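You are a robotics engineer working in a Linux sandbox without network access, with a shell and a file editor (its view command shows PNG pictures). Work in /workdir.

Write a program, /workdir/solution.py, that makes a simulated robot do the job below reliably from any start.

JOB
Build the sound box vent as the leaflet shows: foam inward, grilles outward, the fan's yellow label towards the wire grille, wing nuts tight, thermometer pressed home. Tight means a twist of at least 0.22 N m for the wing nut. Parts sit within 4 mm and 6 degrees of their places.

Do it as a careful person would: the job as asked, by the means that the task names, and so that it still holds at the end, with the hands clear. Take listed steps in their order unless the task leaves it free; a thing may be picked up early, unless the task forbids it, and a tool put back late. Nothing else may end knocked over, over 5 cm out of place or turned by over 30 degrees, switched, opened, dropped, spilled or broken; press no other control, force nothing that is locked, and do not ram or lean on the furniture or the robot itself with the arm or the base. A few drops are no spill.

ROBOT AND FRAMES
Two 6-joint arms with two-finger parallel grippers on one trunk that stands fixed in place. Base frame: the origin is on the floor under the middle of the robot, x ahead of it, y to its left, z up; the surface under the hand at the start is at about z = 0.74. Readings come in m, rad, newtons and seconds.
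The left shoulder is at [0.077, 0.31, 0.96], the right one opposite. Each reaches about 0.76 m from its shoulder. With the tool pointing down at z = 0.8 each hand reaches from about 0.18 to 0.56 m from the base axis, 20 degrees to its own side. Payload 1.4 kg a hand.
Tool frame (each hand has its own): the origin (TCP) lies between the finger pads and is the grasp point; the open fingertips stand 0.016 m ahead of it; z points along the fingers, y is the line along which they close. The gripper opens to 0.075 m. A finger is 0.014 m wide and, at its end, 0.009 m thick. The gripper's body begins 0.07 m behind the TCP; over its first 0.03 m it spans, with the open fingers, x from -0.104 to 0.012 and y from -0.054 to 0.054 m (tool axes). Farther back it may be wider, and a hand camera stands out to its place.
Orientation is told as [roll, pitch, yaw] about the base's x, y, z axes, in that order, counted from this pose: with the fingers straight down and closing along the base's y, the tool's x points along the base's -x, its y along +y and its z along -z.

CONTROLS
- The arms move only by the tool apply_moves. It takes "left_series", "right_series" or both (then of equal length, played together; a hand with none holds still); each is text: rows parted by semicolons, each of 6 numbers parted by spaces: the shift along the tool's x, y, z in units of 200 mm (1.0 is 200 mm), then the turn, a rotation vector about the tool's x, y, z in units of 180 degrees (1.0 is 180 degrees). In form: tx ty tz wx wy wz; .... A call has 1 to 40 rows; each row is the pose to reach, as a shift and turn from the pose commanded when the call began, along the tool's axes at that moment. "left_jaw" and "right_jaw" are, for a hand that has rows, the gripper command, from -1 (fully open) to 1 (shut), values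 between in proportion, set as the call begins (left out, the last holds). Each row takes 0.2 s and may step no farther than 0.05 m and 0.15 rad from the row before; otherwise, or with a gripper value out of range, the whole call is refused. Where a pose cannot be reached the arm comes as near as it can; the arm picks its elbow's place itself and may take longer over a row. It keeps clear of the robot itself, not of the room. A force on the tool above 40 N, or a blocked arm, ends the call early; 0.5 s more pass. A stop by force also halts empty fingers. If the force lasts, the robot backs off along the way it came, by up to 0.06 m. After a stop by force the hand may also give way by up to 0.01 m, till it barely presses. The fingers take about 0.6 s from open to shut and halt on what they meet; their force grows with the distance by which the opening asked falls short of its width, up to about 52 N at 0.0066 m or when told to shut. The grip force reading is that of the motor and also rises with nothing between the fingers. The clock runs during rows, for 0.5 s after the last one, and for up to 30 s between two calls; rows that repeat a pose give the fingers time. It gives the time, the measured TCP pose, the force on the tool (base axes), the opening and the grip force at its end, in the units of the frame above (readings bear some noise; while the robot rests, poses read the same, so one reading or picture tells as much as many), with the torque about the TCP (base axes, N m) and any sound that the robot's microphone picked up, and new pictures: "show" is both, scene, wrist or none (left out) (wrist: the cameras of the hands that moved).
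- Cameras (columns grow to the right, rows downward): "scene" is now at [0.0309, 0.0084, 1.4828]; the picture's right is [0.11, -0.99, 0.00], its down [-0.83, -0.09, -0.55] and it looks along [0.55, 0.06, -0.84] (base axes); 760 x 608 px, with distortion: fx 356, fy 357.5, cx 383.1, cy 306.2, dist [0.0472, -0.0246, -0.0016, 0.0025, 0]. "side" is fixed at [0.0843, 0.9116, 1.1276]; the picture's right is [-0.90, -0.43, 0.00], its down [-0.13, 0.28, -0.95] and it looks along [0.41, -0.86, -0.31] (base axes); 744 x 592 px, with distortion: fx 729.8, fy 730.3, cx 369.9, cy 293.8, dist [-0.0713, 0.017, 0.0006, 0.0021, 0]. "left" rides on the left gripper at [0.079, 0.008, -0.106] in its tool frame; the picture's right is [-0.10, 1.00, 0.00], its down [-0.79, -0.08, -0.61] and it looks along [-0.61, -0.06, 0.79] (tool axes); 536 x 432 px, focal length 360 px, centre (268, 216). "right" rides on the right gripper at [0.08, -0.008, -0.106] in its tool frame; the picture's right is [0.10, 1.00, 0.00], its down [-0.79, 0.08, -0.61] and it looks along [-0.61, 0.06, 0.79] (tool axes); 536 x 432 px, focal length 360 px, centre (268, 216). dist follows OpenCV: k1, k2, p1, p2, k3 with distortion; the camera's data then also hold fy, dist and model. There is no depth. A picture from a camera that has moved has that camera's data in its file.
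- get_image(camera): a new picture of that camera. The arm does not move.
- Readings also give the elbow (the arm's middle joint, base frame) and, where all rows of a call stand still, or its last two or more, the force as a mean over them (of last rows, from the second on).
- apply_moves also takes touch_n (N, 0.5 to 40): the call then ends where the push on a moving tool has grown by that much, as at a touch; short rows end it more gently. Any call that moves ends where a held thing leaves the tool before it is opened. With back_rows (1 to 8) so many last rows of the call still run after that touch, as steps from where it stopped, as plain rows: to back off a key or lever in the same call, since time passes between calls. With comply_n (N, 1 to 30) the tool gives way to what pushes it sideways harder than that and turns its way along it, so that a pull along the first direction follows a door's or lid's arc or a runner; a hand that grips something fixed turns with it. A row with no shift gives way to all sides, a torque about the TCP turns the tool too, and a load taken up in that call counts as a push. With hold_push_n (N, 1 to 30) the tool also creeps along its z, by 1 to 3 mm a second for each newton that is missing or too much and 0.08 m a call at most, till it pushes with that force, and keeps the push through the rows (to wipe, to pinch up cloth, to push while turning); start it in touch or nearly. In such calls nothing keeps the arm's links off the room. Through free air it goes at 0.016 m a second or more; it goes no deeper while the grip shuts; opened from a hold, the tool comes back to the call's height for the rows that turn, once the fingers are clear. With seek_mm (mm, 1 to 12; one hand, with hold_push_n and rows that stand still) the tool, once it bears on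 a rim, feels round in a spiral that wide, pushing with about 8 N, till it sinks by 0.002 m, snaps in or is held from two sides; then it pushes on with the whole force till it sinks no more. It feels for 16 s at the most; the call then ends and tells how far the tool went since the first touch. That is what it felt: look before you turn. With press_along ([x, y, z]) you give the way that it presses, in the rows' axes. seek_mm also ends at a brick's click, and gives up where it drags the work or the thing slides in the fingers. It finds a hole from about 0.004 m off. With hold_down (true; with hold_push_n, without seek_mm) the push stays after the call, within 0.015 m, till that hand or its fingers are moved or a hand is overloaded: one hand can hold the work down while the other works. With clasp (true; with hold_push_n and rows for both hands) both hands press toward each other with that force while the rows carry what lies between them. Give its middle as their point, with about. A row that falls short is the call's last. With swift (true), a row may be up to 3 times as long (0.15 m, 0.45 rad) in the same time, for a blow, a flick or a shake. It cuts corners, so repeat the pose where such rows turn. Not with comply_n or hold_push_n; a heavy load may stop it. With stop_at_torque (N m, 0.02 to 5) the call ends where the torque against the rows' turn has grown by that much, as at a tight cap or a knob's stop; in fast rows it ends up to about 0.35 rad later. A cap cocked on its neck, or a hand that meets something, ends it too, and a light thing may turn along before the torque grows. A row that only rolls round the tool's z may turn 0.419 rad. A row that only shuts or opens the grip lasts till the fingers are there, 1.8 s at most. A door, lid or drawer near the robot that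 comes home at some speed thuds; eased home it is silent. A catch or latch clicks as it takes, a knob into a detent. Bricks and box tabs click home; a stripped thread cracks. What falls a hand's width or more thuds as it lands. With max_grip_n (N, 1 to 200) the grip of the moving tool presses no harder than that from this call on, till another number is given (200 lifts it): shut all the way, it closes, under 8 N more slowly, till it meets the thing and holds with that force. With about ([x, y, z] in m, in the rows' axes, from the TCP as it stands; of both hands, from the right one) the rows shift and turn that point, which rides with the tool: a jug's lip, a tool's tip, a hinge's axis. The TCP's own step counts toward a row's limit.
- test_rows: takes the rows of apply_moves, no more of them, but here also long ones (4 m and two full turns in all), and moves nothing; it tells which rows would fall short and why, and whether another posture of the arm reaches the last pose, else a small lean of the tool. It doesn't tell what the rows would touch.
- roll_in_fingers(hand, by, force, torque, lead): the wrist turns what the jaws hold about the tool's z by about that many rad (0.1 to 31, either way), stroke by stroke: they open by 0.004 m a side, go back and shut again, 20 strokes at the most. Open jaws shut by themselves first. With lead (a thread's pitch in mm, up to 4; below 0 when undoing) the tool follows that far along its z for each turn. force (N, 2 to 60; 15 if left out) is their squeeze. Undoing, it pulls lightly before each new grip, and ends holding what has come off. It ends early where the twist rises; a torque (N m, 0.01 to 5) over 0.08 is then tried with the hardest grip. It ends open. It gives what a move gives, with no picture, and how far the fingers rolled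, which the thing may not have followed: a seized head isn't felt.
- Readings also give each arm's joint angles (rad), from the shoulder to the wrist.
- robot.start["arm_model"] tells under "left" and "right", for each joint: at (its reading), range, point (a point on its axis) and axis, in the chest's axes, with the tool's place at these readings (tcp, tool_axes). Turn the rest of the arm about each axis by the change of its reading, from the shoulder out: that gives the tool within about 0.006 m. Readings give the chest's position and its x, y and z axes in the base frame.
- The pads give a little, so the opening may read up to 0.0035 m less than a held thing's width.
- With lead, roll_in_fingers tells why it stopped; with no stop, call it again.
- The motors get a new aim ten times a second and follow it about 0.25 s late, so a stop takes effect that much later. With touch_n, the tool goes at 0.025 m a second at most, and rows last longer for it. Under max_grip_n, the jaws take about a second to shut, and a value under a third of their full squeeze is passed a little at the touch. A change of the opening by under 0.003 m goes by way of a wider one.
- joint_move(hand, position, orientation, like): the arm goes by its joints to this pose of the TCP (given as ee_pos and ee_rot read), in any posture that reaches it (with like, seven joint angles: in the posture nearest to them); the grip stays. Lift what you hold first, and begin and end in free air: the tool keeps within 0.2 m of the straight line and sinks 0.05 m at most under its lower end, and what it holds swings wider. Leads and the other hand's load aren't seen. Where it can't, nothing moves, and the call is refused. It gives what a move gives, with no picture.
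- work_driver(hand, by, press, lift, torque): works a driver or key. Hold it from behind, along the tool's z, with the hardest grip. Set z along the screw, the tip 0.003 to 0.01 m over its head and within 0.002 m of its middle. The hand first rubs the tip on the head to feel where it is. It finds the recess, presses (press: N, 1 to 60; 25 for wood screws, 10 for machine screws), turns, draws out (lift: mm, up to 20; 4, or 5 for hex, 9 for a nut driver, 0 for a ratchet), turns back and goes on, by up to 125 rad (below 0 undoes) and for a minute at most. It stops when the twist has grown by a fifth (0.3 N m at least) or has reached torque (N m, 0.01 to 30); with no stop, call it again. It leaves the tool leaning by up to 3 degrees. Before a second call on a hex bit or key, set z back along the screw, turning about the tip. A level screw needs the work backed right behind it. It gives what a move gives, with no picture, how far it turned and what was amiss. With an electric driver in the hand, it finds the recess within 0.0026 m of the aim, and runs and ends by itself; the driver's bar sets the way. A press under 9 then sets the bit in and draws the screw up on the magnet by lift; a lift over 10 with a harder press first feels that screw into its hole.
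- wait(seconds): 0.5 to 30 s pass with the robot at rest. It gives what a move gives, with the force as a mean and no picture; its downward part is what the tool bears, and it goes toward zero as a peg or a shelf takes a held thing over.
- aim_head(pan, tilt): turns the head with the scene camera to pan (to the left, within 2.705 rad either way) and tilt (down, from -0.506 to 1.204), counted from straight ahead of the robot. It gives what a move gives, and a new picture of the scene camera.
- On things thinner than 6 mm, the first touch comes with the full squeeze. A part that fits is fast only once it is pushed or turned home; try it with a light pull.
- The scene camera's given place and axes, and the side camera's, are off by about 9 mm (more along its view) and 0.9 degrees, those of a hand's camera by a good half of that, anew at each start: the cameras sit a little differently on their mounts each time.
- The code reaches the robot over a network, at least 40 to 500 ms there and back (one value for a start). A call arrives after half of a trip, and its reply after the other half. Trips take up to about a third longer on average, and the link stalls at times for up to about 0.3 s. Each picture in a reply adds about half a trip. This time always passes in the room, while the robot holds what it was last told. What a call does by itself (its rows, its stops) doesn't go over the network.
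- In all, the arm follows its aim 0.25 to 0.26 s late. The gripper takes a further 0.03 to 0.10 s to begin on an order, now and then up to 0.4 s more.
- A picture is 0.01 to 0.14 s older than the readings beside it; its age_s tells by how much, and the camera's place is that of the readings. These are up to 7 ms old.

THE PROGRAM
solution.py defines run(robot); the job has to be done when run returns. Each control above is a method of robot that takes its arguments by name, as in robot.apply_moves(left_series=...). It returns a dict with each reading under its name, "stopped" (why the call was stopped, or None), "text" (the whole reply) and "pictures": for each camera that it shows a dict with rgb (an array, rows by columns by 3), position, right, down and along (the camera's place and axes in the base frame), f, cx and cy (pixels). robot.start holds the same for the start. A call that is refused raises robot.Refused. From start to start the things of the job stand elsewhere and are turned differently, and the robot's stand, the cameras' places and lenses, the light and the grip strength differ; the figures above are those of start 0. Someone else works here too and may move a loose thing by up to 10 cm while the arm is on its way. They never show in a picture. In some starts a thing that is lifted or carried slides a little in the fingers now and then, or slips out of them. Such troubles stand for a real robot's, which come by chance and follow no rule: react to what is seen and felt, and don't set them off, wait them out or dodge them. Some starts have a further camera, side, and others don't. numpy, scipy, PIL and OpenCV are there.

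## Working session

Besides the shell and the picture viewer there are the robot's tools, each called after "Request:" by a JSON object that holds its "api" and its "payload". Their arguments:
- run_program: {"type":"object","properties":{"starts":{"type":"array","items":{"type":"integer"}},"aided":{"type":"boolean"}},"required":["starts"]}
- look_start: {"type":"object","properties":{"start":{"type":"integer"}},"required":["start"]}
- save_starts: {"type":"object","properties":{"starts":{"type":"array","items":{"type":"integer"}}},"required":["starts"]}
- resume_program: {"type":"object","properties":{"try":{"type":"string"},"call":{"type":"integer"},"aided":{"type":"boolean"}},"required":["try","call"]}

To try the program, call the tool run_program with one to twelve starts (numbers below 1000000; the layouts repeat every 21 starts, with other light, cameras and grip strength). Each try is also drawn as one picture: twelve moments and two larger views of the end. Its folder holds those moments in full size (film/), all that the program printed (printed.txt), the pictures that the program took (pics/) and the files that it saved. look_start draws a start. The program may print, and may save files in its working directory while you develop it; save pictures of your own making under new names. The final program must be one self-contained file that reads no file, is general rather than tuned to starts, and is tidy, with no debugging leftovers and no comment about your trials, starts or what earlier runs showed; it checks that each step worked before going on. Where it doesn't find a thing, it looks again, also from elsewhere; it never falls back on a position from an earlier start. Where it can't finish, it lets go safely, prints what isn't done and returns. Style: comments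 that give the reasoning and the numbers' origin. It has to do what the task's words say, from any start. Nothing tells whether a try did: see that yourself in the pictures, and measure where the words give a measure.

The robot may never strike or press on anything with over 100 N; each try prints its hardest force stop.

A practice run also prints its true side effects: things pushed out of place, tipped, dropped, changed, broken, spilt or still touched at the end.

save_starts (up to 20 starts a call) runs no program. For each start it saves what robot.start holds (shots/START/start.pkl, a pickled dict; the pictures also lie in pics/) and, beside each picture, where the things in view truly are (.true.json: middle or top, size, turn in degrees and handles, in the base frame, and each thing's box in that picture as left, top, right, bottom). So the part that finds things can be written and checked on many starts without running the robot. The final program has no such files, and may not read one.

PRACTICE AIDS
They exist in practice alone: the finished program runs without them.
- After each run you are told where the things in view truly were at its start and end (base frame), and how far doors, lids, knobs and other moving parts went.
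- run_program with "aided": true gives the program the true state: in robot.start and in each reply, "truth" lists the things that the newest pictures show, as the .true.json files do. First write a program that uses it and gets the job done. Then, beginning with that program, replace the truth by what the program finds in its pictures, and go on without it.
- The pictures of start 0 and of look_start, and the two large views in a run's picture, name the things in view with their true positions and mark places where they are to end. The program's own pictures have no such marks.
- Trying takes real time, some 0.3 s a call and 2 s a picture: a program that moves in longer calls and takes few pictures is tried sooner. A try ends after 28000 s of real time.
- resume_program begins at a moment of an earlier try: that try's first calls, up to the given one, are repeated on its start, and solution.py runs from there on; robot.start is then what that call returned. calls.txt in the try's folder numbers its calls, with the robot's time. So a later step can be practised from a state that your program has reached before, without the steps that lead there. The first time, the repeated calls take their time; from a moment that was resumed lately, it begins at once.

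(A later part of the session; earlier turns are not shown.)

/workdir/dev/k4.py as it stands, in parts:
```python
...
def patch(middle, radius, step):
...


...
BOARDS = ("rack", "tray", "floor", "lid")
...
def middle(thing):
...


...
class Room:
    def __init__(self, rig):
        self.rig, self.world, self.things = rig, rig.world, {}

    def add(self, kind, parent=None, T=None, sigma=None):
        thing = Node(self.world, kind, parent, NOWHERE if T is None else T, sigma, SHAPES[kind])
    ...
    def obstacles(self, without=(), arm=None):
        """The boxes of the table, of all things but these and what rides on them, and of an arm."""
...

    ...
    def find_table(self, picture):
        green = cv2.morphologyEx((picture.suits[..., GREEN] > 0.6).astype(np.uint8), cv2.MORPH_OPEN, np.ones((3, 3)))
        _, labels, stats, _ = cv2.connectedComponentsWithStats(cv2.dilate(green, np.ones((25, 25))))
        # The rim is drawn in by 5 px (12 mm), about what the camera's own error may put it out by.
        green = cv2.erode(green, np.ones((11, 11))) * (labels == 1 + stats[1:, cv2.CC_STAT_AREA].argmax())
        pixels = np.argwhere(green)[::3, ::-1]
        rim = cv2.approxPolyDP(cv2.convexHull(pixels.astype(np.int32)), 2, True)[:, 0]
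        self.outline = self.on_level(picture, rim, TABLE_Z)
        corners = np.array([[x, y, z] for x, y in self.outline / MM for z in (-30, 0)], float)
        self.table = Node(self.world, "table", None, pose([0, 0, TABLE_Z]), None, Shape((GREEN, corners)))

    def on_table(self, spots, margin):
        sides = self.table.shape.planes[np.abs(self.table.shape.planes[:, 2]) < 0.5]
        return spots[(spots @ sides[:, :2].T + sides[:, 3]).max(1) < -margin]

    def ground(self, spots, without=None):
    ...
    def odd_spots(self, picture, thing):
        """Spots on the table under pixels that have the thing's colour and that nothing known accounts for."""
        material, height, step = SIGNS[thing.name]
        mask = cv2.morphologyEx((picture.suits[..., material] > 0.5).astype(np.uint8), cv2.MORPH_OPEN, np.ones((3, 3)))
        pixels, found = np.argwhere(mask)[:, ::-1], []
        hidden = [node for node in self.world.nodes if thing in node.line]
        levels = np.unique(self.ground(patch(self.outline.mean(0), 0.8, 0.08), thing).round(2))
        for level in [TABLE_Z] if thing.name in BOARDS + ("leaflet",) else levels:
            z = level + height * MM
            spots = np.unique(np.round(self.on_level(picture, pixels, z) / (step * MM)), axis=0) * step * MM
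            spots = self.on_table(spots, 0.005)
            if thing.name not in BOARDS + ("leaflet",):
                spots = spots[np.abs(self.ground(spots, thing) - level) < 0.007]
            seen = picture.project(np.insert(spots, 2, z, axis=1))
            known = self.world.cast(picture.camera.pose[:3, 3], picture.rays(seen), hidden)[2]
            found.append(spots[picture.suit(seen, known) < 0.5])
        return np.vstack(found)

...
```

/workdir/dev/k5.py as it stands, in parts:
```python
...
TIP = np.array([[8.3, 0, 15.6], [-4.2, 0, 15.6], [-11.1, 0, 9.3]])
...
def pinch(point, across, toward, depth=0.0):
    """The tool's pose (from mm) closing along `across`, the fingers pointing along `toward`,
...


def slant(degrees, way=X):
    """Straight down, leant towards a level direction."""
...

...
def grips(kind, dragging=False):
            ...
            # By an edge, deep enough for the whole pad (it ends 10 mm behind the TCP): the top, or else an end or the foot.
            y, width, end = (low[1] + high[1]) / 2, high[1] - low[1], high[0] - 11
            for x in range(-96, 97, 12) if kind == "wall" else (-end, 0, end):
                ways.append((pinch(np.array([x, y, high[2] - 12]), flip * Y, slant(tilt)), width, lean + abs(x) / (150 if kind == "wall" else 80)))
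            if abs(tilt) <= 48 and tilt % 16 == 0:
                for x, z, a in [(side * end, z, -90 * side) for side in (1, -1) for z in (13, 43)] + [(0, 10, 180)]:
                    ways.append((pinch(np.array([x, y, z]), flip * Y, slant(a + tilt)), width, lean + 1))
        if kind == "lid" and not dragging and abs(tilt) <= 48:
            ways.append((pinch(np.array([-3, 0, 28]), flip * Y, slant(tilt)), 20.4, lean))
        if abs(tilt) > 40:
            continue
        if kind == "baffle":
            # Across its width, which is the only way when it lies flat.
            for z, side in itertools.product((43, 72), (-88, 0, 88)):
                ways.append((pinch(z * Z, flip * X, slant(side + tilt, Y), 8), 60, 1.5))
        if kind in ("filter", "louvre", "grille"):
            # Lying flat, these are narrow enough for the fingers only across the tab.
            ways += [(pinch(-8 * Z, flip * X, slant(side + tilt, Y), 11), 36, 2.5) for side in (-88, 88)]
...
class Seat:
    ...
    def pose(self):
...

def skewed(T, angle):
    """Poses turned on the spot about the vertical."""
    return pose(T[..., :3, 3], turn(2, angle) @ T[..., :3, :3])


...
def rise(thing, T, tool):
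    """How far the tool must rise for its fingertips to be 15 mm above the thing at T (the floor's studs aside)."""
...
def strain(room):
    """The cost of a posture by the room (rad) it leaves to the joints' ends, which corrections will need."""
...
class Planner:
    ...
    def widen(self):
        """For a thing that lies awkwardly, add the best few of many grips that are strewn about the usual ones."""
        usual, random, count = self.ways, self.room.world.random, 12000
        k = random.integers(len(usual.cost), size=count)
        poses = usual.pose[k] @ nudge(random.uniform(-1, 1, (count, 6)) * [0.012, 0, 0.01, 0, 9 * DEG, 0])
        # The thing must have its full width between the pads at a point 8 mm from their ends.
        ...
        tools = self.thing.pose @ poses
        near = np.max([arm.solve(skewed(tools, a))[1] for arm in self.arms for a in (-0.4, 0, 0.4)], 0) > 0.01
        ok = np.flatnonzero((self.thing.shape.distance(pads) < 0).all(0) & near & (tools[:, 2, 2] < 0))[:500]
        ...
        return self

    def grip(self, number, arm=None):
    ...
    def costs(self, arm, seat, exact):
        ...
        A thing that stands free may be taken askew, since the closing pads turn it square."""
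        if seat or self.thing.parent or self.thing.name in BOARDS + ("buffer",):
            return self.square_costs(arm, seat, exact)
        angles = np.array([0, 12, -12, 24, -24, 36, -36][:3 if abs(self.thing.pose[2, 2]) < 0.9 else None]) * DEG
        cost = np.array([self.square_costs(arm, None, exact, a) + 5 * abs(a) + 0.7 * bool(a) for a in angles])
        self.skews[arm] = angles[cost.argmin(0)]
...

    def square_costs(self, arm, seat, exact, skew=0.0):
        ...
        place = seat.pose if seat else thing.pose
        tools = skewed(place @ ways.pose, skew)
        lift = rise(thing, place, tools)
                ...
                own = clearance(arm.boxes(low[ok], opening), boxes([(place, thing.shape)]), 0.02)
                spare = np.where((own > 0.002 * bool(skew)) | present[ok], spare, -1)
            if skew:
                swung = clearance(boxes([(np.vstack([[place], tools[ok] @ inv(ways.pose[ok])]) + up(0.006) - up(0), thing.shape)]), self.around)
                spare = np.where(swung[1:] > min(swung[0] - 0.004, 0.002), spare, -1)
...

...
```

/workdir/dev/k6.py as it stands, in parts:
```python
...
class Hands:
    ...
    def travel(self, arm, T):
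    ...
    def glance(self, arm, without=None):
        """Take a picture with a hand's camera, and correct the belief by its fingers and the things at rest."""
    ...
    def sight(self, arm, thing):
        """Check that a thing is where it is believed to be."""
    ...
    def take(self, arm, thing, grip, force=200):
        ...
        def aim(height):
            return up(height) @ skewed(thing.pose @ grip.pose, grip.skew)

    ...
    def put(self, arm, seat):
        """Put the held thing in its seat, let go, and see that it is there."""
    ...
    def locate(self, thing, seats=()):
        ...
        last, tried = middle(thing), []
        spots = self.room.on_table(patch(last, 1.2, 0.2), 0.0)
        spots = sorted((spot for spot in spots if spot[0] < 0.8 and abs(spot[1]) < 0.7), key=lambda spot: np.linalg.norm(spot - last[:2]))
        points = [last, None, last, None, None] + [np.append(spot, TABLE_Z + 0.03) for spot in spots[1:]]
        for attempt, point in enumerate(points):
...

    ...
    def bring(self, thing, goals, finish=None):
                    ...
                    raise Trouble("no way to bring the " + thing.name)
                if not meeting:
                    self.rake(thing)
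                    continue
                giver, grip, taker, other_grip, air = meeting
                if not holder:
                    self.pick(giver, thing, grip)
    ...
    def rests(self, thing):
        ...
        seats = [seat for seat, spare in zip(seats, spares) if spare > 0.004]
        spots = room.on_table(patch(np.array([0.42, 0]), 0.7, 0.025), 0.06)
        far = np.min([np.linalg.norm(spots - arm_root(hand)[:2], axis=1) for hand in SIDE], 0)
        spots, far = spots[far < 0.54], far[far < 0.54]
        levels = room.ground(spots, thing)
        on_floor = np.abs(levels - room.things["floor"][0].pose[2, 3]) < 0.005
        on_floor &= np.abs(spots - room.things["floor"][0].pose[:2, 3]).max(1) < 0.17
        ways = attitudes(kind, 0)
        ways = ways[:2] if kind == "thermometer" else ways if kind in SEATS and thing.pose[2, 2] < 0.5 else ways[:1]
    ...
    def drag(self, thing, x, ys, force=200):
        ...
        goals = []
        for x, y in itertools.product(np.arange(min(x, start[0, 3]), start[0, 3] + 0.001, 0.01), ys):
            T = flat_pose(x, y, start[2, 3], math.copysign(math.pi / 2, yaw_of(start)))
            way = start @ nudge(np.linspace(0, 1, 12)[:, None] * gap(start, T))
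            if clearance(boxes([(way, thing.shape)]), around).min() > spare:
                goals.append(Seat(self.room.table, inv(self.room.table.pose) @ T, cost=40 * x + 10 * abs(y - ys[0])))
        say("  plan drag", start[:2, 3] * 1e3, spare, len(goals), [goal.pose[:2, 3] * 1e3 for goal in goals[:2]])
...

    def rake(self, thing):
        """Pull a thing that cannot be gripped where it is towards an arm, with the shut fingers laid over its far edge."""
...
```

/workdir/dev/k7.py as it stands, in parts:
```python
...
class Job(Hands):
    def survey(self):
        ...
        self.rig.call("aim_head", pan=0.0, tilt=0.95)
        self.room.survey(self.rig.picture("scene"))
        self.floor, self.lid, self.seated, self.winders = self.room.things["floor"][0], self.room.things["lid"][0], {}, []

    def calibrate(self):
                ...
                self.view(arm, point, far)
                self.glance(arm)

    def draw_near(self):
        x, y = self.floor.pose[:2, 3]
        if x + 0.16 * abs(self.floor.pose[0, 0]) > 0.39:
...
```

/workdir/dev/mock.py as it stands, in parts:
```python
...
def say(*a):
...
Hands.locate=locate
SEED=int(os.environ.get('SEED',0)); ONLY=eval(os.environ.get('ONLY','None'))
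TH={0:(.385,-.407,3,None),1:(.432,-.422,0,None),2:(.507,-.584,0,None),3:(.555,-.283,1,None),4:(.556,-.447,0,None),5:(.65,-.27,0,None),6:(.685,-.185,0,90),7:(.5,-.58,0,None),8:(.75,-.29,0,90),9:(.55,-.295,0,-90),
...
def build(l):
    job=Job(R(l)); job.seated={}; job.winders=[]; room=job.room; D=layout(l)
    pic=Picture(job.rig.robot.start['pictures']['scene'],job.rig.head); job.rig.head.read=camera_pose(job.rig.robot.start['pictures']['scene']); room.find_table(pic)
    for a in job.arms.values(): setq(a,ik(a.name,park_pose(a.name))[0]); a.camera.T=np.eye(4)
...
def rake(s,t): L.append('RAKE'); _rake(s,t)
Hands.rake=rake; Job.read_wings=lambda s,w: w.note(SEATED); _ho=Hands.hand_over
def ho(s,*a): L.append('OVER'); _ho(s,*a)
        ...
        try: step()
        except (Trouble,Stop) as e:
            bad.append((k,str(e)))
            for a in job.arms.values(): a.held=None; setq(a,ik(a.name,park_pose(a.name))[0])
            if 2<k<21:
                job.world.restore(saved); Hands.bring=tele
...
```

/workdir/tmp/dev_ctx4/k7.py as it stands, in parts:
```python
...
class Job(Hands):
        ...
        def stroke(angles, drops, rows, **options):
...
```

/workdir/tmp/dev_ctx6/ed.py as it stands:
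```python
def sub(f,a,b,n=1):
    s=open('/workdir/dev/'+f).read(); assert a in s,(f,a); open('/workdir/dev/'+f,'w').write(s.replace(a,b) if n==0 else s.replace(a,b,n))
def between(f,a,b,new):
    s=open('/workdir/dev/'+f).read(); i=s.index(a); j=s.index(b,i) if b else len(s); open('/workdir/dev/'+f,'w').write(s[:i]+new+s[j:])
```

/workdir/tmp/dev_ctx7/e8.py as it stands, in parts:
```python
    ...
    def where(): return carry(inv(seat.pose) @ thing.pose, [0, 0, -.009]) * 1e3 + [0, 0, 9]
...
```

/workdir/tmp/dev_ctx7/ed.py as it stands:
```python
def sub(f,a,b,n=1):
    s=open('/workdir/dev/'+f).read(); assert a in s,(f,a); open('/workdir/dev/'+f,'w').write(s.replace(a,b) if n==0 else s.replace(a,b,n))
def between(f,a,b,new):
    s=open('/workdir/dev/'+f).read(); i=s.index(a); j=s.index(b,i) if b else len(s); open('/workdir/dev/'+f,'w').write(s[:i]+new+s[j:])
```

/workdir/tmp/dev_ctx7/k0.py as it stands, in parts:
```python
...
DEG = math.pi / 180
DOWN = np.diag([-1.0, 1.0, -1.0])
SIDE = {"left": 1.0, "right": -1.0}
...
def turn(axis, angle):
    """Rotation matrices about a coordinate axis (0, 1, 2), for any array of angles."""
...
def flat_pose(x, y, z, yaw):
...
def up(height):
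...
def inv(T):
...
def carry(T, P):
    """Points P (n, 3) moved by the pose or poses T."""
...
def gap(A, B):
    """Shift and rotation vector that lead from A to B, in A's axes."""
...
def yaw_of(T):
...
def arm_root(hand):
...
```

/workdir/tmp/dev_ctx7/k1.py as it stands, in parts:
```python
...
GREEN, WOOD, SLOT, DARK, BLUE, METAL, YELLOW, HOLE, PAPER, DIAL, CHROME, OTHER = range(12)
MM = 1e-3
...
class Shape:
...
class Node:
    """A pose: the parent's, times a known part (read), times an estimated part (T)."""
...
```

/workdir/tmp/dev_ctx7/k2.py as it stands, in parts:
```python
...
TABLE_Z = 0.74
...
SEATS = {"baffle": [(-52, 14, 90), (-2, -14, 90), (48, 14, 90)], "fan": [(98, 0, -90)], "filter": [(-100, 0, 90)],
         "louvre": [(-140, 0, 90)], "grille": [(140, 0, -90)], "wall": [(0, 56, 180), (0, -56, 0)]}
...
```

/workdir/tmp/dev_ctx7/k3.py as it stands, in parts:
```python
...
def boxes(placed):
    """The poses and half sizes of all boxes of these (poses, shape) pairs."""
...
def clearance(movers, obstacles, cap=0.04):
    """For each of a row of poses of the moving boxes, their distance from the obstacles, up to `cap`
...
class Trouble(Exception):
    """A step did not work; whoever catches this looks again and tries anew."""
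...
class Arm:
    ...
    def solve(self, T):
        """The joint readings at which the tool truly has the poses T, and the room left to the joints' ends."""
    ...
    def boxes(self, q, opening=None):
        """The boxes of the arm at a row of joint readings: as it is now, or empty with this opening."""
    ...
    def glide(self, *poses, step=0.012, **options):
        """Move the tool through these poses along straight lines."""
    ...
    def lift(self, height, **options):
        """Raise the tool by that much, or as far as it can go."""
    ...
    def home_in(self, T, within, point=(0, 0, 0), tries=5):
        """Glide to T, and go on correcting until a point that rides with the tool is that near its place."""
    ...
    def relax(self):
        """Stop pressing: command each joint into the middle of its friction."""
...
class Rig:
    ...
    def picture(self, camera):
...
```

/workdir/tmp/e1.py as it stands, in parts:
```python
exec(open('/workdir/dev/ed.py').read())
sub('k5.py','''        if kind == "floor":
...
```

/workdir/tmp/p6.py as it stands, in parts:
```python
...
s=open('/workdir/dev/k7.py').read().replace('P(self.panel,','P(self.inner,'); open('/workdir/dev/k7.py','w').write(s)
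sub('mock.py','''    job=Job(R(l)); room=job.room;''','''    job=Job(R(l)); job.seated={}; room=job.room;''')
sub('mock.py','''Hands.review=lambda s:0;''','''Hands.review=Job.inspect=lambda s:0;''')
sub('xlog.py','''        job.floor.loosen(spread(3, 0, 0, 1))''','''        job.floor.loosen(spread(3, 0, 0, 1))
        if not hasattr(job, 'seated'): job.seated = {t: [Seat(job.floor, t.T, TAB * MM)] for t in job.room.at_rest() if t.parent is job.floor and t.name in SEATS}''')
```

View /workdir/tmp/a.png

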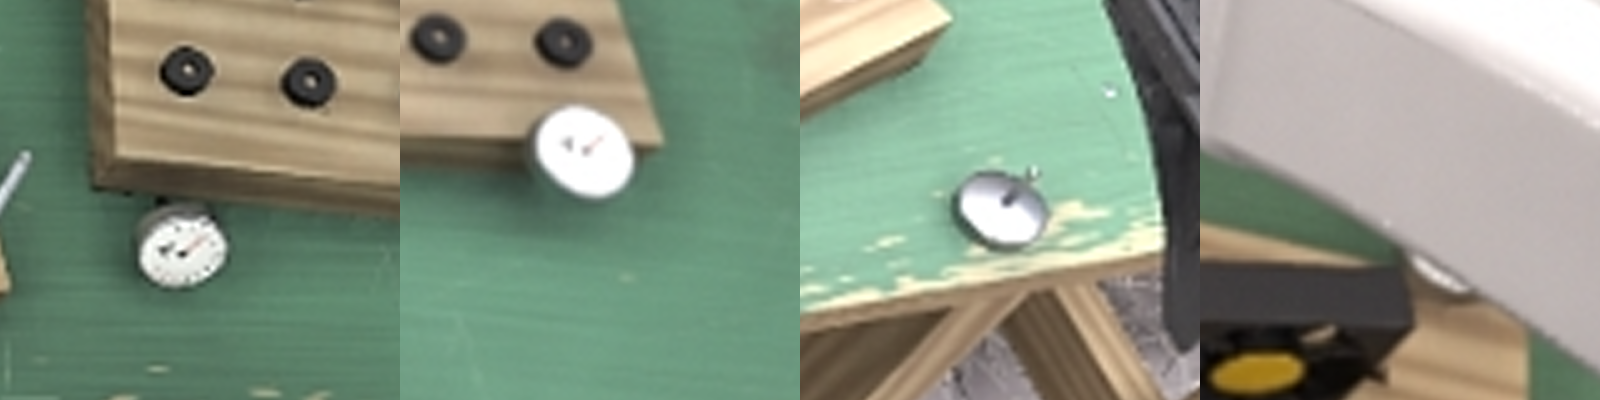

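```bash
cd /workdir; export OMP_NUM_THREADS=1 OPENBLAS_NUM_THREADS=1; cat > tmp/e2.py <<'E'
exec(open('/workdir/dev/ed.py').read())
between('k6.py','    def rake(self, thing):',None,'''    def stroke(self, arm, thing, path, opening):
        """Come down beside or on a thing and move the fingers along a path, given in the thing's axes as it lies now."""
        height, arm.jaw = rise(thing, thing.pose, thing.pose @ path[0])[0], opening
        self.travel(arm, up(height) @ thing.pose @ path[0])
        self.sight(arm, thing)
        arm.home_in(up(height - 0.008) @ thing.pose @ path[0], 0.002, tries=2)
        arm.glide(thing.pose @ path[0], learn=False)
        arm.glide(*thing.pose @ path[1:], step=0.008, learn=False)
        say("   stroked", gap(thing.pose @ path[-1], arm.pose)[:3] * 1e3, arm.force)
        arm.relax()
        arm.lift(height, learn=False)
        thing.put(None, pose(arm.pose[:3, 3] * [1, 1, 0] - (thing.pose @ path[0])[:3, 3] * [1, 1, 0]) @ thing.pose, np.zeros(6))
        thing.sure = False

    def rake(self, thing):
        """Pull a thing that cannot be gripped where it is to a roomier place within easy reach, with the shut fingers laid over its edge."""
        random, count, options = self.world.random, 6000, []
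        around, centre = self.room.obstacles([thing]), middle(thing)
        corners = carry(thing.pose, thing.shape.corners[8:16] if thing.name == "lid" else thing.shape.corners)
        bearing, lean, over, length = random.uniform([-math.pi, 0, 0.008, 0.025], [math.pi, 70 * DEG, 0.025, 0.1], (count, 4)).T
        R = turn(2, bearing) @ turn(1, -lean) @ DOWN
        away, beneath = turn(2, bearing)[..., 0], R[..., 0]
        # The fingers' underside, some 5 mm from their middle, lies on the corner that stands out most against it.
        edge = corners[(corners @ (1e-3 * Z - beneath).T).argmax(0)]
        edge = centre * [1, 1, 0] + away * ((edge - centre) * away).sum(1)[:, None] + edge * Z
        tools = pose(edge - 0.005 * beneath + (over[:, None] - 0.0156) * R[..., 2],
                     R @ turn(0, random.uniform(-0.5, 0.5, count)) @ turn(2, random.uniform(-math.pi, math.pi, count)))
        pulls = pose(-np.linspace(0, 1, 5)[:, None, None] * away * length[:, None])
        way = np.array([clearance(boxes([(up(0.004) @ pull @ thing.pose, thing.shape)]), around) for pull in pulls])
        ends = carry(pulls[-1], centre)
        free = (way.min(0) > np.minimum(way[0], 0.002) - 0.001) & np.isin(ends[:, 0], self.room.on_table(ends[:, :2], 0.04)[:, 0])
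        roomy = clearance(boxes([(up(0.02) @ pulls[-1] @ thing.pose, thing.shape)]), (around[0][1:], around[1][1:]))
        for arm in self.arms.values():
            q, room = arm.solve(np.array([up(rise(thing, thing.pose, tools)) @ tools, *pulls[::2] @ tools]))
            awkward = np.abs(np.linalg.norm((ends - arm_root(arm.name))[:, :2], axis=1) - 0.38)
            # Fingers that reach deep and stand steep are least likely to slip over the edge.
            cost = np.where(free, strain(room.min(0)) + 30 * awkward - 40 * roomy - 100 * over * np.cos(lean) + lean, np.inf)
            ok = np.argsort(cost)[:min(800, np.isfinite(cost).sum())]
            if len(ok):
                spare = np.min([clearance(arm.boxes(joints[ok], 0.0), around, 0.02) for joints in q], 0)
                clear = (spare > 0) & (clearance(arm.boxes(q[1, ok], 0.0), boxes([(thing.pose, thing.shape)])) > -0.005)
                options += [(cost[k] + 0.002 / (s + 0.001), arm, k) for k, s in zip(ok[clear], spare[clear])]
        if not options:
            raise Trouble(f"the {thing.name} cannot be reached")
        cost, arm, k = min(options, key=lambda option: option[0])
        say("  plan rake", thing.name, arm.name, len(options), cost, centre * 1e3, pulls[-1, k, :2, 3] * 1e3, tools[k, :3, 2], over[k] * 1e3)
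        self.stroke(arm, thing, inv(thing.pose) @ up(np.array([-0.002, -0.004])) @ pulls[[0, -1], k] @ tools[k], 0.002)

    def stand_up(self, thing):
        """Push a panel that lies flat against a board's side, and tilt it up there with both fingertips. False if there is no way."""
        centre, corners, options = middle(thing), carry(thing.pose, thing.shape.corners), []
        if thing.name not in SEATS or abs(thing.pose[2, 1]) < 0.5 or corners[:, 2].min() > TABLE_Z + 0.008:
            return False
        thick, angles = np.ptp(thing.shape.corners[:, 1]), np.linspace(0, math.pi / 2, 7)
        for board, quarter in itertools.product([self.room.things[kind][0] for kind in ("tray", "rack", "floor")], range(4)):
            # In this frame the thing lies at the origin, and the board's side is `far` ahead along x.
            frame = flat_pose(*centre[:2], TABLE_Z, yaw_of(board.pose) + quarter * math.pi / 2)
            side, own = carry(inv(frame) @ board.pose, board.shape.corners[:8]), carry(inv(frame), corners)
            far, axis = side[:, 0].min(), 2 * (abs(frame[:3, 0] @ thing.pose[:3, 2]) > abs(frame[:3, 0] @ thing.pose[:3, 0]))
            long, wide = np.ptp(thing.shape.corners[:, [axis, 2 - axis]], axis=0)
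            if not (0 < far < 0.2 and side[:, 1].min() < -0.015 and side[:, 1].max() > 0.015 and long < 0.1):
                continue
            around = self.room.obstacles([thing])
            slides = frame @ flat_pose(np.linspace(0, max(far - own[:, 0].max() - 0.005, 0), 8), 0, 0.004, 0) @ inv(frame) @ thing.pose
            if clearance(boxes([(slides, thing.shape)]), self.room.obstacles([thing, board])).min() < 0:
                continue
            # The fingertips ride on the middle of its near edge, aiming 5 mm into it, while its far edge slides into the corner.
            arc = [[far - thick / 2 * math.sin(a) - (long - 0.005) * math.cos(a), 0, (long - 0.005) * math.sin(a) + thick / 2 * math.cos(a)] for a in angles]
            points = np.array([[own[:, 0].min() - 0.008, 0, thick / 2], *arc])
            for arm, lean, flip in itertools.product(self.arms.values(), range(0, 50, 8), (1, -1)):
                T = pinch(np.zeros(3), flip * Y, slant(lean))
                tips = carry(T, TIP * MM)[:2]
                path = frame @ pose(points - tips[tips[:, 0].argmax()]) @ T
                path = up(np.maximum(TABLE_Z + 0.002 - carry(path, TIP * MM)[..., 2].min(1), 0)) @ path
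                q, room = arm.solve(np.array([up(0.04) @ path[0], *path]))
                spare = clearance(arm.boxes(q, 0.55 * min(wide, 0.1)), (around[0][1:], around[1][1:])).min()
                if spare > 0.002 and clearance(arm.boxes(q, 0.05), around).min() > -0.002:
                    # The fingers' front edges are straight, their back edges slope by 42 degrees.
                    cost = strain(room.min()) + 10 * far + 0.003 / spare + abs(lean - (40 if flip > 0 else 16)) / 15 + (board.name != "tray")
                    options.append((cost, arm, inv(thing.pose) @ path, 0.55 * min(wide, 0.1)))
        cost, *best = min(options, key=lambda option: option[0], default=[np.inf])
        if np.isfinite(cost):
            say("  plan stand up", thing.name, best[0].name, len(options), cost, (thing.pose @ best[1])[[0, -1], :3, 3] * 1e3, (thing.pose @ best[1][0])[:3, 2])
            self.stroke(best[0], thing, *best[1:])
        return np.isfinite(cost)
''')
sub('k6.py','''                if not meeting:
                    self.rake(thing)
                    continue
''','''                if not meeting:
                    if not self.stand_up(thing):
                        self.rake(thing)
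                    continue
''')
sub('k6.py','''        on_floor = np.abs(levels - room.things["floor"][0].pose[2, 3]) < 0.005
        on_floor &= np.abs(spots - room.things["floor"][0].pose[:2, 3]).max(1) < 0.17
''','''        on_floor = (np.abs(carry(inv(room.things["floor"][0].pose), np.insert(spots, 2, 0, axis=1))[:, :2]) < [0.17, 0.095]).all(1)
''')
sub('mock.py',"Hands.rake=rake;","""Hands.rake=rake; _su=Hands.stand_up
def su(s,t):
    r=_su(s,t)
    if r: L.append('STAND'); c=middle(t); t.put(None,flat_pose(c[0]-.04,c[1],.752,s.room.things['tray'][0].pose[1,0]+math.pi/2),np.zeros(6))
    return r
Hands.stand_up=su;""")
E
python tmp/e2.py; ONLY="(3,13)" ./mockall.sh 1 6 12; grep -h "rake\|stand" tmp/mock_6.txt tmp/mock_12.txt | cut -c1-200;  SEED=1 ONLY="(25,26)" ./mockall.sh 1 13 19; grep -h "rake" tmp/mock_13.txt | cut -c1-200; cat > tmp/m4.py <<'E'
__name__='x'
exec(open('/workdir/tmp/l2.py').read())
for l in range(21):
    job=build(l); o=job.room.outline; print(l,[int(1e3*min(job.room.on_table(np.stack([np.arange(0,1,.005),np.full(200,y)],1),0)[:,0],default=0)) for y in(-.55,-.3,0,.3,.55)],end='; ')
E
python tmp/m4.py
```

```text
6 bafL bafL bafL fanR filL louL louL griL walL walL walL RAKE lidL lidL [] calls 210 rows 2254 cpu 23
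12 bafL bafL bafL STAND fanR filL louL louR griL walL walL walL RAKE lidL lidL [] calls 223 rows 2589 cpu 26
  plan rake lid left 29 7.11 [707.0 44.0 754.8] [-80.4 -0.4] [0.8 -0.3 -0.5] 8.02
  plan stand up fan right 12 0.77 [367.2 -261.5 761.7 449.8 -266.0 824.1] [0.6 -0.0 -0.8]
  plan rake lid right 44 6.54 [691.0 -3.0 754.8] [-96.5 13.0] [0.8 0.1 -0.5] 13.00
13 RAKE theR [] calls 38 rows 479 cpu 16
19 theR theL [] calls 48 rows 633 cpu 9
  plan rake thermometer right 19 1.43 [340.0 -308.1 752.3] [-22.4 -25.4] [0.3 0.4 -0.8] 24.75
0 [290, 280, 270, 270, 265]; 1 [0, 315, 320, 320, 325]; 2 [250, 245, 245, 245, 0]; 3 [0, 265, 265, 260, 270]; 4 [0, 405, 390, 380, 375]; 5 [380, 330, 320, 325, 325]; 6 [0, 385, 375, 370, 370]; 7 [390, 375, 370, 370, 0]; 8 [380, 370, 370, 375, 395]; 9 [280, 265, 260, 260, 0]; 10 [0, 335, 335, 330, 330]; 11 [0, 335, 330, 335, 340]; 12 [380, 370, 365, 370, 380]; 13 [280, 270, 270, 275, 0]; 14 [280, 265, 260, 255, 0]; 15 [390, 265, 260, 270, 280]; 16 [0, 320, 315, 315, 320]; 17 [0, 250, 240, 235, 0]; 18 [385, 380, 380, 385, 0]; 19 [0, 375, 375, 375, 380]; 20 [385, 375, 375, 375, 0]; 
```

```bash
cd /workdir; export OMP_NUM_THREADS=1 OPENBLAS_NUM_THREADS=1; cat > tmp/e3.py <<'E'
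exec(open('/workdir/dev/ed.py').read())
sub('k4.py','''        self.rig, self.world, self.things = rig, rig.world, {}
''','''        self.rig, self.world, self.things = rig, rig.world, {}
        self.table = Node(self.world, "table", None, up(TABLE_Z))
''')
sub('k4.py','''        self.table = Node(self.world, "table", None, pose([0, 0, TABLE_Z]), None, Shape((GREEN, corners)))
''','''        self.table.shape = Shape((GREEN, corners))
''')
sub('k4.py','''        sides = self.table.shape.planes[np.abs(self.table.shape.planes[:, 2]) < 0.5]
        return spots[(spots @ sides[:, :2].T + sides[:, 3]).max(1) < -margin]
''','''        """Which of the spots lie that far within the table's rim."""
        sides = self.table.shape.planes[np.abs(self.table.shape.planes[:, 2]) < 0.5]
        return (spots[..., :2] @ sides[:, :2].T + sides[:, 3]).max(-1) < -margin
''')
sub('k4.py','spots = self.on_table(spots, 0.005)','spots = spots[self.on_table(spots, -0.005)]')
sub('k6.py','''        spots = self.room.on_table(patch(last, 1.2, 0.2), 0.0)
        spots = sorted((spot for spot in spots if spot[0] < 0.8 and abs(spot[1]) < 0.7), key=lambda spot: np.linalg.norm(spot - last[:2]))
''','''        spots = sorted((spot for spot in patch(last, 1.2, 0.2) if self.room.on_table(spot, -0.05) and spot[0] < 0.85 and abs(spot[1]) < 0.7),
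                       key=lambda spot: np.linalg.norm(spot - last[:2]))
''')
sub('k6.py','''        spots = room.on_table(patch(np.array([0.42, 0]), 0.7, 0.025), 0.06)
        far = np.min([np.linalg.norm(spots - arm_root(hand)[:2], axis=1) for hand in SIDE], 0)
        spots, far = spots[far < 0.54], far[far < 0.54]
''','''        spots = patch(np.array([0.42, 0]), 0.7, 0.025)
        far = np.min([np.linalg.norm(spots - arm_root(hand)[:2], axis=1) for hand in SIDE], 0)
        spots, far = (v[(far < 0.56) & room.on_table(spots, 0.06)] for v in (spots, far))
''')
sub('k6.py','np.isin(ends[:, 0], self.room.on_table(ends[:, :2], 0.04)[:, 0])','self.room.on_table(ends, 0.05)')
sub('k6.py','''            if clearance(boxes([(way, thing.shape)]), around).min() > spare:
''','''            # With its middle 45 mm from the table's edge (33 mm from the drawn-in rim), no push on a slot or stud tips it.
            if clearance(boxes([(way, thing.shape)]), around).min() > spare and self.room.on_table(T[:3, 3], 0.033):
''')
sub('k6.py','np.arange(min(x, start[0, 3]), start[0, 3] + 0.001, 0.01)','np.arange(min(x, start[0, 3]), start[0, 3] + 0.001, 0.005)')
sub('k7.py','''        self.room.survey(self.rig.picture("scene"))
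''','''        self.first_picture = self.rig.picture("scene")
        self.room.survey(self.first_picture)
''')
sub('k7.py','''                self.glance(arm)

    def draw_near''','''                self.glance(arm)
        self.room.find_table(self.first_picture)

    def draw_near''')
sub('mock.py','room.find_table(pic)','room.find_table(pic); job.first_picture=pic')
E
python tmp/e3.py; grep -n "table" dev/k1.py | head; time ./mockall.sh 1 $(seq 0 20)
```

```text
139:# The logarithms of red and of blue over green on the table, as a mean over many cameras.
157:        # the materials' mean ratios. The green table shows each camera's colour cast and each picture's exposure.
160:        table = (ratios < [-0.14, -0.05]).all(2) & (bright > 4) & (self.rgb[..., 1] < 245)
162:        if table.sum() > 4000:
163:            casts.append(np.median(ratios[table], 0) - TABLE_RATIOS)
165:        exposure = np.percentile(np.append(bright[table], np.full(500, math.log(115))), 75)
182:        # Beyond the table, and on the robot, most is grey.
Still running in the background as job /tmp/bash_jobs.1000/7b14aab904a9 (pid 3344).
```

```bash
cd /workdir; ps aux | grep mock.py | head -4 | cut -c1-150; for l in $(seq 0 20); do tail -1 tmp/mock_$l.txt | cut -c1-250 | sed 's/bufR bufR bufR bufR/4bufR/; s/calls.*cpu/cpu/'; done
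```

```text
agent     3353  0.0  0.0   3660  2412 ?        S    18:27   0:00 xargs -P2 -I{} sh -c python dev/mock.py 1 {} > tmp/mock_{}.txt 2>&1
agent     3476  0.0  0.1   5260  4192 ?        S    18:41   0:00 sh -c python dev/mock.py 1 12 > tmp/mock_12.txt 2>&1
agent     3525  0.0  0.1   5260  4192 ?        S    18:43   0:00 sh -c python dev/mock.py 1 15 > tmp/mock_15.txt 2>&1
0 bafL bafL bafL fanR filL louL louL griL walL walL walL lidR lidL lidL 4bufR bufL nutR nutR nutR nutL nutR nutL nutL nutL nutR nutR theR [] cpu 33
1 floL bafL bafL bafL fanR fanR filL louL louL griL walL walL walL lidL lidL 4bufR bufL nutR nutR nutR nutL nutR nutL nutL nutL nutR nutR theR theR [] cpu 34
2 bafR bafL bafL fanR filL louL louR griL griR walL walL walR lidR 4bufR nutR nutR nutR nutR nutL nutL nutR nutR nutR theR theR [] cpu 41
3 bafL bafL bafL fanR filL louL louL griL walL walL lidL bufR bufR bufL bufL bufL bufL nutR nutR nutR nutL nutR nutL nutL nutL nutR nutR theR theR [] cpu 22
IndexError: list index out of range
5 floR bafL bafL bafL fanR filL louL louR griL walL walL walL lidL lidL 4bufR bufR nutR nutR nutR nutR nutL nutL nutR nutR nutR theR theR [] cpu 56
IndexError: list index out of range
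IndexError: list index out of range
IndexError: list index out of range
9 floR bafL bafL bafL OVER bafR fanR filL louL louR griL griR walL walL walL lidR lidR 4bufR nutR nutR nutR nutR nutL nutL nutR nutR nutR theR theR [] cpu 68
10 floL bafL bafL bafL bafL fanR filL louL louL griL walL walL lidL lidL bufR bufR bufR bufL bufR bufL nutR nutR nutR nutL nutR nutL nutL nutL nutR nutR theR theR [] cpu 71
11 floL bafL bafL bafL fanR fanL fanL filL louL louL griL walL walL walL lidL lidL 4bufR bufL nutR nutR nutR nutL nutR nutL nutL nutL nutR nutR theR theR [] cpu 57
13 floR bafL bafL bafL fanR filL louL louR griL griR walL walL walL lidR 4bufR nutR nutR nutR nutR nutL nutL nutR nutR nutR RAKE theR theR [] cpu 76
14 bafL bafL bafL fanR filL louL louR griL griR walL walL walL lidR lidR 4bufR nutR nutR nutR nutR nutL nutL nutR nutR nutR theR [] cpu 51
16 theR [] cpu 3
17 theR theR [] cpu 10
18 theR [] cpu 3
19 theR theL [] cpu 9
20 theR [] cpu 2
```

```bash
cd /workdir; kill -- -$(cat /tmp/bash_jobs.1000/7b14aab904a9/pid); for l in 4 6 7 8 12; do echo "L$l"; grep "plan\|TROUBLE" tmp/mock_$l.txt | sed -E 's/\[-?[0-9.]+ -?[0-9.]+ -?[0-9.]+\] (\[[^]]*\])/\1/g; s/plan //; s/  +/ /g' | cut -c1-110 | sed -E 's/TROUBLE (.*) [0-9]+$/T:\1/' | uniq -c | sed -E 's/^ +1 //' | awk 'NR<=26' | tr '\n' ';' | cut -c1-1900; echo; done
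```

```text
L4
 drag [471.0 109.0] 0.008 33 ([420.0 109.0] [420.0 99.0]); floor ((left [0.0 0.0 -1.0] 1)) 19.38 2 0; baffle ((left [0.1 0.0 -1.0] 1)) 2.55 2 0; baffle ((left [0.5 0.0 -0.8] 1)) 4.01 2 0; baffle ((left [0.6 0.0 -0.8] 1)) 5.49 2 0; fan ((right [0.5 0.0 -0.8] 17) (right [-0.3 -0.0 -1.0] 1)) 7.95 3 0; fan ((right [-0.3 -0.0 -1.0] 1)) 3.47 2 0; filter ((left [0.4 0.0 -0.9] 1)) 3.09 2 0; louvre ((left [-0.1 -0.0 -1.0] 15) (left [0.0 0.0 -1.0] 1)) 5.83 3 0; louvre ((left [0.0 0.0 -1.0] 1)) 2.92 2 0; grille ((left [-0.6 -0.0 -0.8] 1)) 5.37 2 0; wall ((left [0.3 0.0 -1.0] 1)) 3.19 2 0; wall ((left [0.4 0.0 -0.9] 21) (left [-0.3 -0.0 -1.0] 1)) 7.59 3 0; wall ((left [-0.3 -0.0 -1.0] 1)) 3.07 2 0; drag [671.0 107.0] 0.008 45 ([600.0 127.0] [600.0 107.0]); lid ((left [0.0 0.5 -0.9] 1)) 30.60 2 0; drag [600.0 127.0] 0.008 1 ([600.0 127.0]); lid ((left [0.0 0.2 -1.0] 1)) 28.71 2 0; drag [600.0 127.0] 0.008 1 ([600.0 127.0]); lid ((left [0.0 0.2 -1.0] 1)) 28.71 2 0; drag [600.0 127.0] 0.008 1 ([600.0 127.0]); lid ((left [0.0 0.2 -1.0] 1)) 28.71 2 0; drag [600.0 127.0] 0.008 1 ([600.0 127.0]); lid ((left [0.0 0.2 -1.0] 1)) 28.71 2 0; rake lid left 3 4.31 [6.0 -37.5] [0.4 0.4 -0.8] 21.47; rake lid left 10 4.35 [4.0 30.0] [0.4 -0.5 -0.7] 21.02;

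L6
 drag [461.0 33.0] 0.008 33 ([410.0 33.0] [410.0 23.0]); floor ((left [0.0 0.0 -1.0] 1)) 19.03 2 0; baffle ((left [0.3 0.0 -1.0] 1)) 2.67 2 0; baffle ((left [0.1 0.0 -1.0] 1)) 2.63 2 0; baffle ((left [0.6 0.0 -0.8] 1)) 5.29 2 0; fan ((right [-0.4 -0.0 -0.9] 1)) 9.75 2 -36.00; filter ((left [0.3 0.0 -1.0] 1)) 2.85 2 0; louvre ((left [0.0 0.0 -1.0] 24) (left [0.1 0.0 -1.0] 1)) 6.49 4 0; louvre ((left [0.1 0.0 -1.0] 1)) 2.57 2 0; grille ((left [-0.5 -0.0 -0.8] 1)) 4.66 2 0; wall ((left [0.1 0.0 -1.0] 1)) 3.12 2 0; wall ((left [0.4 0.0 -0.9] 11) (left [-0.4 -0.0 -0.9] 1)) 7.77 3 0; wall ((left [-0.4 -0.0 -0.9] 1)) 3.44 2 0; drag [707.0 44.0] 0.008 72 ([590.0 64.0] [590.0 44.0]); rake lid left 15 7.74 [-49.5 -0.9] [0.8 -0.0 -0.6] 10.17; drag [657.5 43.1] 0.008 42 ([590.0 63.1] [590.0 43.1]); lid ((left [0.1 0.4 -0.9] 1)) 31.00 5 0; lid ((left [0.7 0.0 -0.7] 1)) 13.82 2 0; lid ((left [0.7 0.0 -0.8] 1)) 10.55 2 0; buffer ((right [0.0 0.1 -1.0] 3)) 4.91 3 0; buffer ((right [0.0 0.3 -1.0] 3)) 5.05 2 0; buffer ((right [0.0 0.4 -0.9] 1)) 6.17 2 0;      7  T:the buffer cannot be reached; nut ((right [0.1 0.0 -1.0] 48)) 3.96 2 0; nut ((right [0.1 0.0 -1.0] 47)) 4.21 2 0; rake nut right 151 -1.07 [-43.0 57.2] [0.4 -0.0 -0.9] 13.03;

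L7
 drag [495.0 -28.0] 0.008 38 ([405.0 -28.0] [405.0 -38.0]); floor ((right [0.0 0.0 -1.0] 1)) 18.88 2 0; baffle ((left [-0.4 -0.0 -0.9] 2)) 3.05 2 0; baffle ((left [0.5 0.0 -0.8] 1)) 4.33 2 0; baffle ((left [-1.0 0.0 -0.3] 23) (left [-0.1 -0.0 -1.0] 2)) 14.42 3 24.00; baffle ((left [-0.1 -0.0 -1.0] 2)) 2.67 2 0; fan ((right [-0.4 -0.0 -0.9] 1)) 3.79 2 0; filter ((left [0.4 0.0 -0.9] 1)) 3.10 2 0; louvre ((left [-0.3 -0.0 -1.0] 19) (right [0.4 0.0 -0.9] 1)) 6.76 8 0; louvre ((right [0.4 0.0 -0.9] 1)) 3.76 2 0; grille ((left [-0.6 -0.0 -0.8] 1)) 6.00 2 0; wall ((left [0.1 0.0 -1.0] 1)) 3.11 2 0; wall ((left [0.3 0.0 -1.0] 10) (left [-0.5 -0.0 -0.8] 1)) 9.05 3 0; wall ((left [-0.5 -0.0 -0.8] 1)) 4.78 2 0; drag [698.0 -47.0] 0.008 69 ([585.0 -67.0] [585.0 -47.0]); lid ((right [0.0 0.6 -0.8] 2)) 43.63 24 0; lid ((right [-0.7 -0.0 -0.7] 1)) 11.51 2 0; lid ((right [-0.6 0.0 -0.8] 1)) 10.29 2 0; buffer ((right [0.0 0.1 -1.0] 3)) 4.90 4 0; buffer ((right [0.1 0.0 -1.0] 3)) 4.98 3 0; buffer ((right [0.0 0.0 -1.0] 1)) 5.22 2 0;      7  T:the buffer cannot be reached; nut ((right [0.1 0.0 -1.0] 47)) 3.97 2 0; nut ((right [0.1 0.0 -1.0] 47)) 4.04 2 0; rake nut right 175 -0.98 [-49.2 44.4] [0.4 -0.1 -0.9] 12.12; rake nut right 77 -1.22 [12.9 31.6] [-0.0 -0.1 -1.0] 12.98;

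L8
 drag [484.0 -36.0] 0.008 32 ([405.0 -36.0] [405.0 -46.0]); floor ((right [0.0 0.0 -1.0] 1)) 18.84 2 0; baffle ((left [-0.4 -0.0 -0.9] 2)) 3.13 2 0; baffle ((left [0.4 0.0 -0.9] 1)) 3.13 2 0; baffle ((left [0.0 0.9 -0.4] 32) (left [0.1 0.0 -1.0] 1)) 12.80 3 12.00; baffle ((left [0.1 0.0 -1.0] 1)) 2.69 2 0; fan ((right [-0.3 -0.0 -1.0] 1)) 3.62 2 0; filter ((left [0.4 0.0 -0.9] 1)) 3.15 2 0; louvre ((left [-0.1 -0.0 -1.0] 15) (right [0.4 0.0 -0.9] 1)) 7.37 4 0; louvre ((right [0.4 0.0 -0.9] 1)) 4.20 2 0; grille ((left [-0.6 -0.0 -0.8] 1)) 7.28 2 0; wall ((left [0.1 0.0 -1.0] 1)) 3.14 2 0; wall ((left [0.3 0.0 -1.0] 11) (left [-0.5 -0.0 -0.8] 1)) 9.25 3 0; wall ((left [-0.5 -0.0 -0.8] 1)) 4.87 2 0; drag [699.0 -58.0] 0.008 69 ([585.0 -78.0] [585.0 -58.0]); lid ((right [-0.1 0.5 -0.8] 2)) 38.45 21 0; lid ((right [-0.5 -0.0 -0.8] 1)) 9.90 2 0; lid ((right [-0.6 0.0 -0.8] 1)) 9.67 2 0; buffer ((right [0.0 0.1 -1.0] 3)) 4.90 4 0; buffer ((right [0.1 0.0 -1.0] 3)) 4.98 3 0; buffer ((right [0.0 0.0 -1.0] 1)) 5.15 2 0; buffer ((right [0.2 0.5 -0.8] 14) (right [0.0 0.6 -0.8] 1)) 14.50 10 0; buffer ((right [0.0 0.6 -0.8] 1)) 7.68 4 0; nut ((right [0.1 0.0 -1.0] 47)) 3.96 2 0; nut ((right [0.1 0.0 -1.0] 47)) 4.03 2 0; nut ((right [0.1 0.0 -1.0] 12)) 8.18 2 0;

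L12
```

```bash
cd /workdir; export OMP_NUM_THREADS=1 OPENBLAS_NUM_THREADS=1; cat > tmp/e4.py <<'E'
exec(open('/workdir/dev/ed.py').read())
sub('k6.py','''[:, :2]) < [0.17, 0.095]).all(1)
''','''[:, :2]) < [0.17, 0.095]).all(1)
        # The closed box, which both hands reach, will do for the small parts that do not roll.
        on_floor &= kind not in ("buffer", "nut")
''')
sub('k5.py','''            ways.append((pinch(np.array([-3, 0, 28]), flip * Y, slant(tilt)), 20.4, lean))
''','''            ways += [(pinch(np.array([-3, 0, z]), flip * Y, slant(tilt)), 20.4, lean + (z - 28) / 5) for z in (28, 32)]
''')
sub('k5.py','''def skewed(T, angle):
    """Poses turned on the spot about the vertical."""
    return pose(T[..., :3, 3], turn(2, angle) @ T[..., :3, :3])
''','''def skewed(thing, T, angle):
    """Tool poses turned on the spot: about the vertical, or about the lid's handle, since the lid has room only to tilt."""
    axis = thing.pose[:3, 0] if thing.name == "lid" else Z
    return pose(T[..., :3, 3], Rotation.from_rotvec(angle * axis).as_matrix() @ T[..., :3, :3])
''')
sub('k5.py','skewed(tools, a))','skewed(self.thing, tools, a))')
sub('k5.py','skewed(place @ ways.pose, skew)','skewed(thing, place @ ways.pose, skew)')
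sub('k6.py','skewed(thing.pose @ grip.pose, grip.skew)','skewed(thing, thing.pose @ grip.pose, grip.skew)')
between('k5.py','''        if seat or self.thing.parent or self.thing.name in BOARDS''','''        cost = np.array([self.square''','''        if seat or self.thing.parent or self.dragging or self.thing.name == "buffer":
            return self.square_costs(arm, seat, exact)
        angles = np.array([0, 12, -12, 24, -24, 36, -36][:3 if abs(self.thing.pose[2, 2]) < 0.9 else None]) * DEG / (1 + 2 * (self.thing.name == "lid"))
''')
sub('k5.py','''            if skew:
''','''            if skew and thing.name != "lid":
''')
sub('k5.py','(own > 0.002 * bool(skew))','(own > 0.001 * bool(skew))')
sub('mock.py',"SEED=int(","TRIES=2; SEED=int(")
sub('mock.py',"except (Trouble,Stop) as e:\n            bad","except (Trouble,Stop,IndexError) as e:\n            bad")
sub('mock.py',"if 2<k<21:","if 2<k<17:")
E
python tmp/e4.py; cat > tmp/pl.sh <<'E'
for l in "$@"; do echo -n "L$l"; grep "plan\|TROUBLE" tmp/mock_$l.txt | grep "${G:-.}" | sed -E 's/\[-?[0-9.]+ -?[0-9.]+ -?[0-9.]+\] (\[[^]]*\])/\1/g; s/plan //; s/  +/ /g' | cut -c1-130 | sed -E 's/TROUBLE (.*) [0-9]+$/T:\1/' | uniq -c | sed -E 's/^ +1 //' | awk 'NR<=26' | tr '\n' ';' | cut -c1-1500; echo; done
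E
time ONLY="(12,21)" timeout 560 ./mockall.sh 1 4 6 7 8 12 18 19 20; G="lid\|TROUB" sh tmp/pl.sh 4 6 18 19 20
```

```text
4 lidL lidL bufR bufR bufR bufL bufR bufL nutR nutR nutL nutR nutL RAKE RAKE RAKE RAKE [(20, 'the nut could not be put in its place')] calls 279 rows 3401 cpu 54
6 RAKE lidL lidL bufR bufR bufR bufR bufL nutR nutR nutR nutL nutR nutL [] calls 280 rows 3451 cpu 25
7 lidR lidR bufR bufR bufR bufR bufL nutR nutR nutR nutL nutR nutL [] calls 273 rows 3351 cpu 23
8 lidR lidR bufR bufR bufR bufR bufL nutR nutR nutR nutR nutL [] calls 257 rows 3187 cpu 19
12 RAKE lidR lidR bufR bufR bufR bufR nutR nutR nutR nutL nutR nutL [] calls 264 rows 3279 cpu 20
18 lidR lidR bufR bufR bufR bufR bufL nutR nutR nutR RAKE RAKE RAKE RAKE [(20, 'the nut could not be put in its place')] calls 231 rows 2808 cpu 32
19 lidL lidL bufR bufR bufR bufR bufL nutR nutR nutL nutR nutL RAKE RAKE RAKE RAKE [(20, 'the nut could not be put in its place')] calls 263 rows 3185 cpu 46
20 lidR lidR bufR bufR bufR bufR nutR nutR nutR nutR nutL [] calls 241 rows 2988 cpu 15
L4 lid ((left [0.0 0.5 -0.9] 1)) 30.60 2 0; lid ((left [0.3 0.0 -1.0] 1)) 7.37 2 8.00; lid ((left [0.3 0.0 -0.9] 1)) 6.70 2 12.00;

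L6 rake lid left 12 7.38 [-69.1 0.3] [0.8 -0.1 -0.6] 12.19; lid ((left [0.1 0.4 -0.9] 1)) 29.90 2 0;      2  lid ((left [0.5 0.0 -0.8] 1)) 6.84 2 8.00;

L18 lid ((right [0.0 0.6 -0.8] 1)) 33.69 7 0;      2  lid ((right [-0.4 -0.0 -0.9] 1)) 5.49 2 8.00;

L19 lid ((left [0.0 0.5 -0.8] 4)) 32.63 15 0;      2  lid ((left [0.0 0.0 -1.0] 1)) 5.14 2 8.00;

L20 lid ((right [0.0 0.5 -0.8] 1)) 32.63 15 0;      2  lid ((right [-0.4 -0.0 -0.9] 1)) 5.47 2 8.00;

real	2m6.742s
user	3m37.114s
sys	0m8.036s
```

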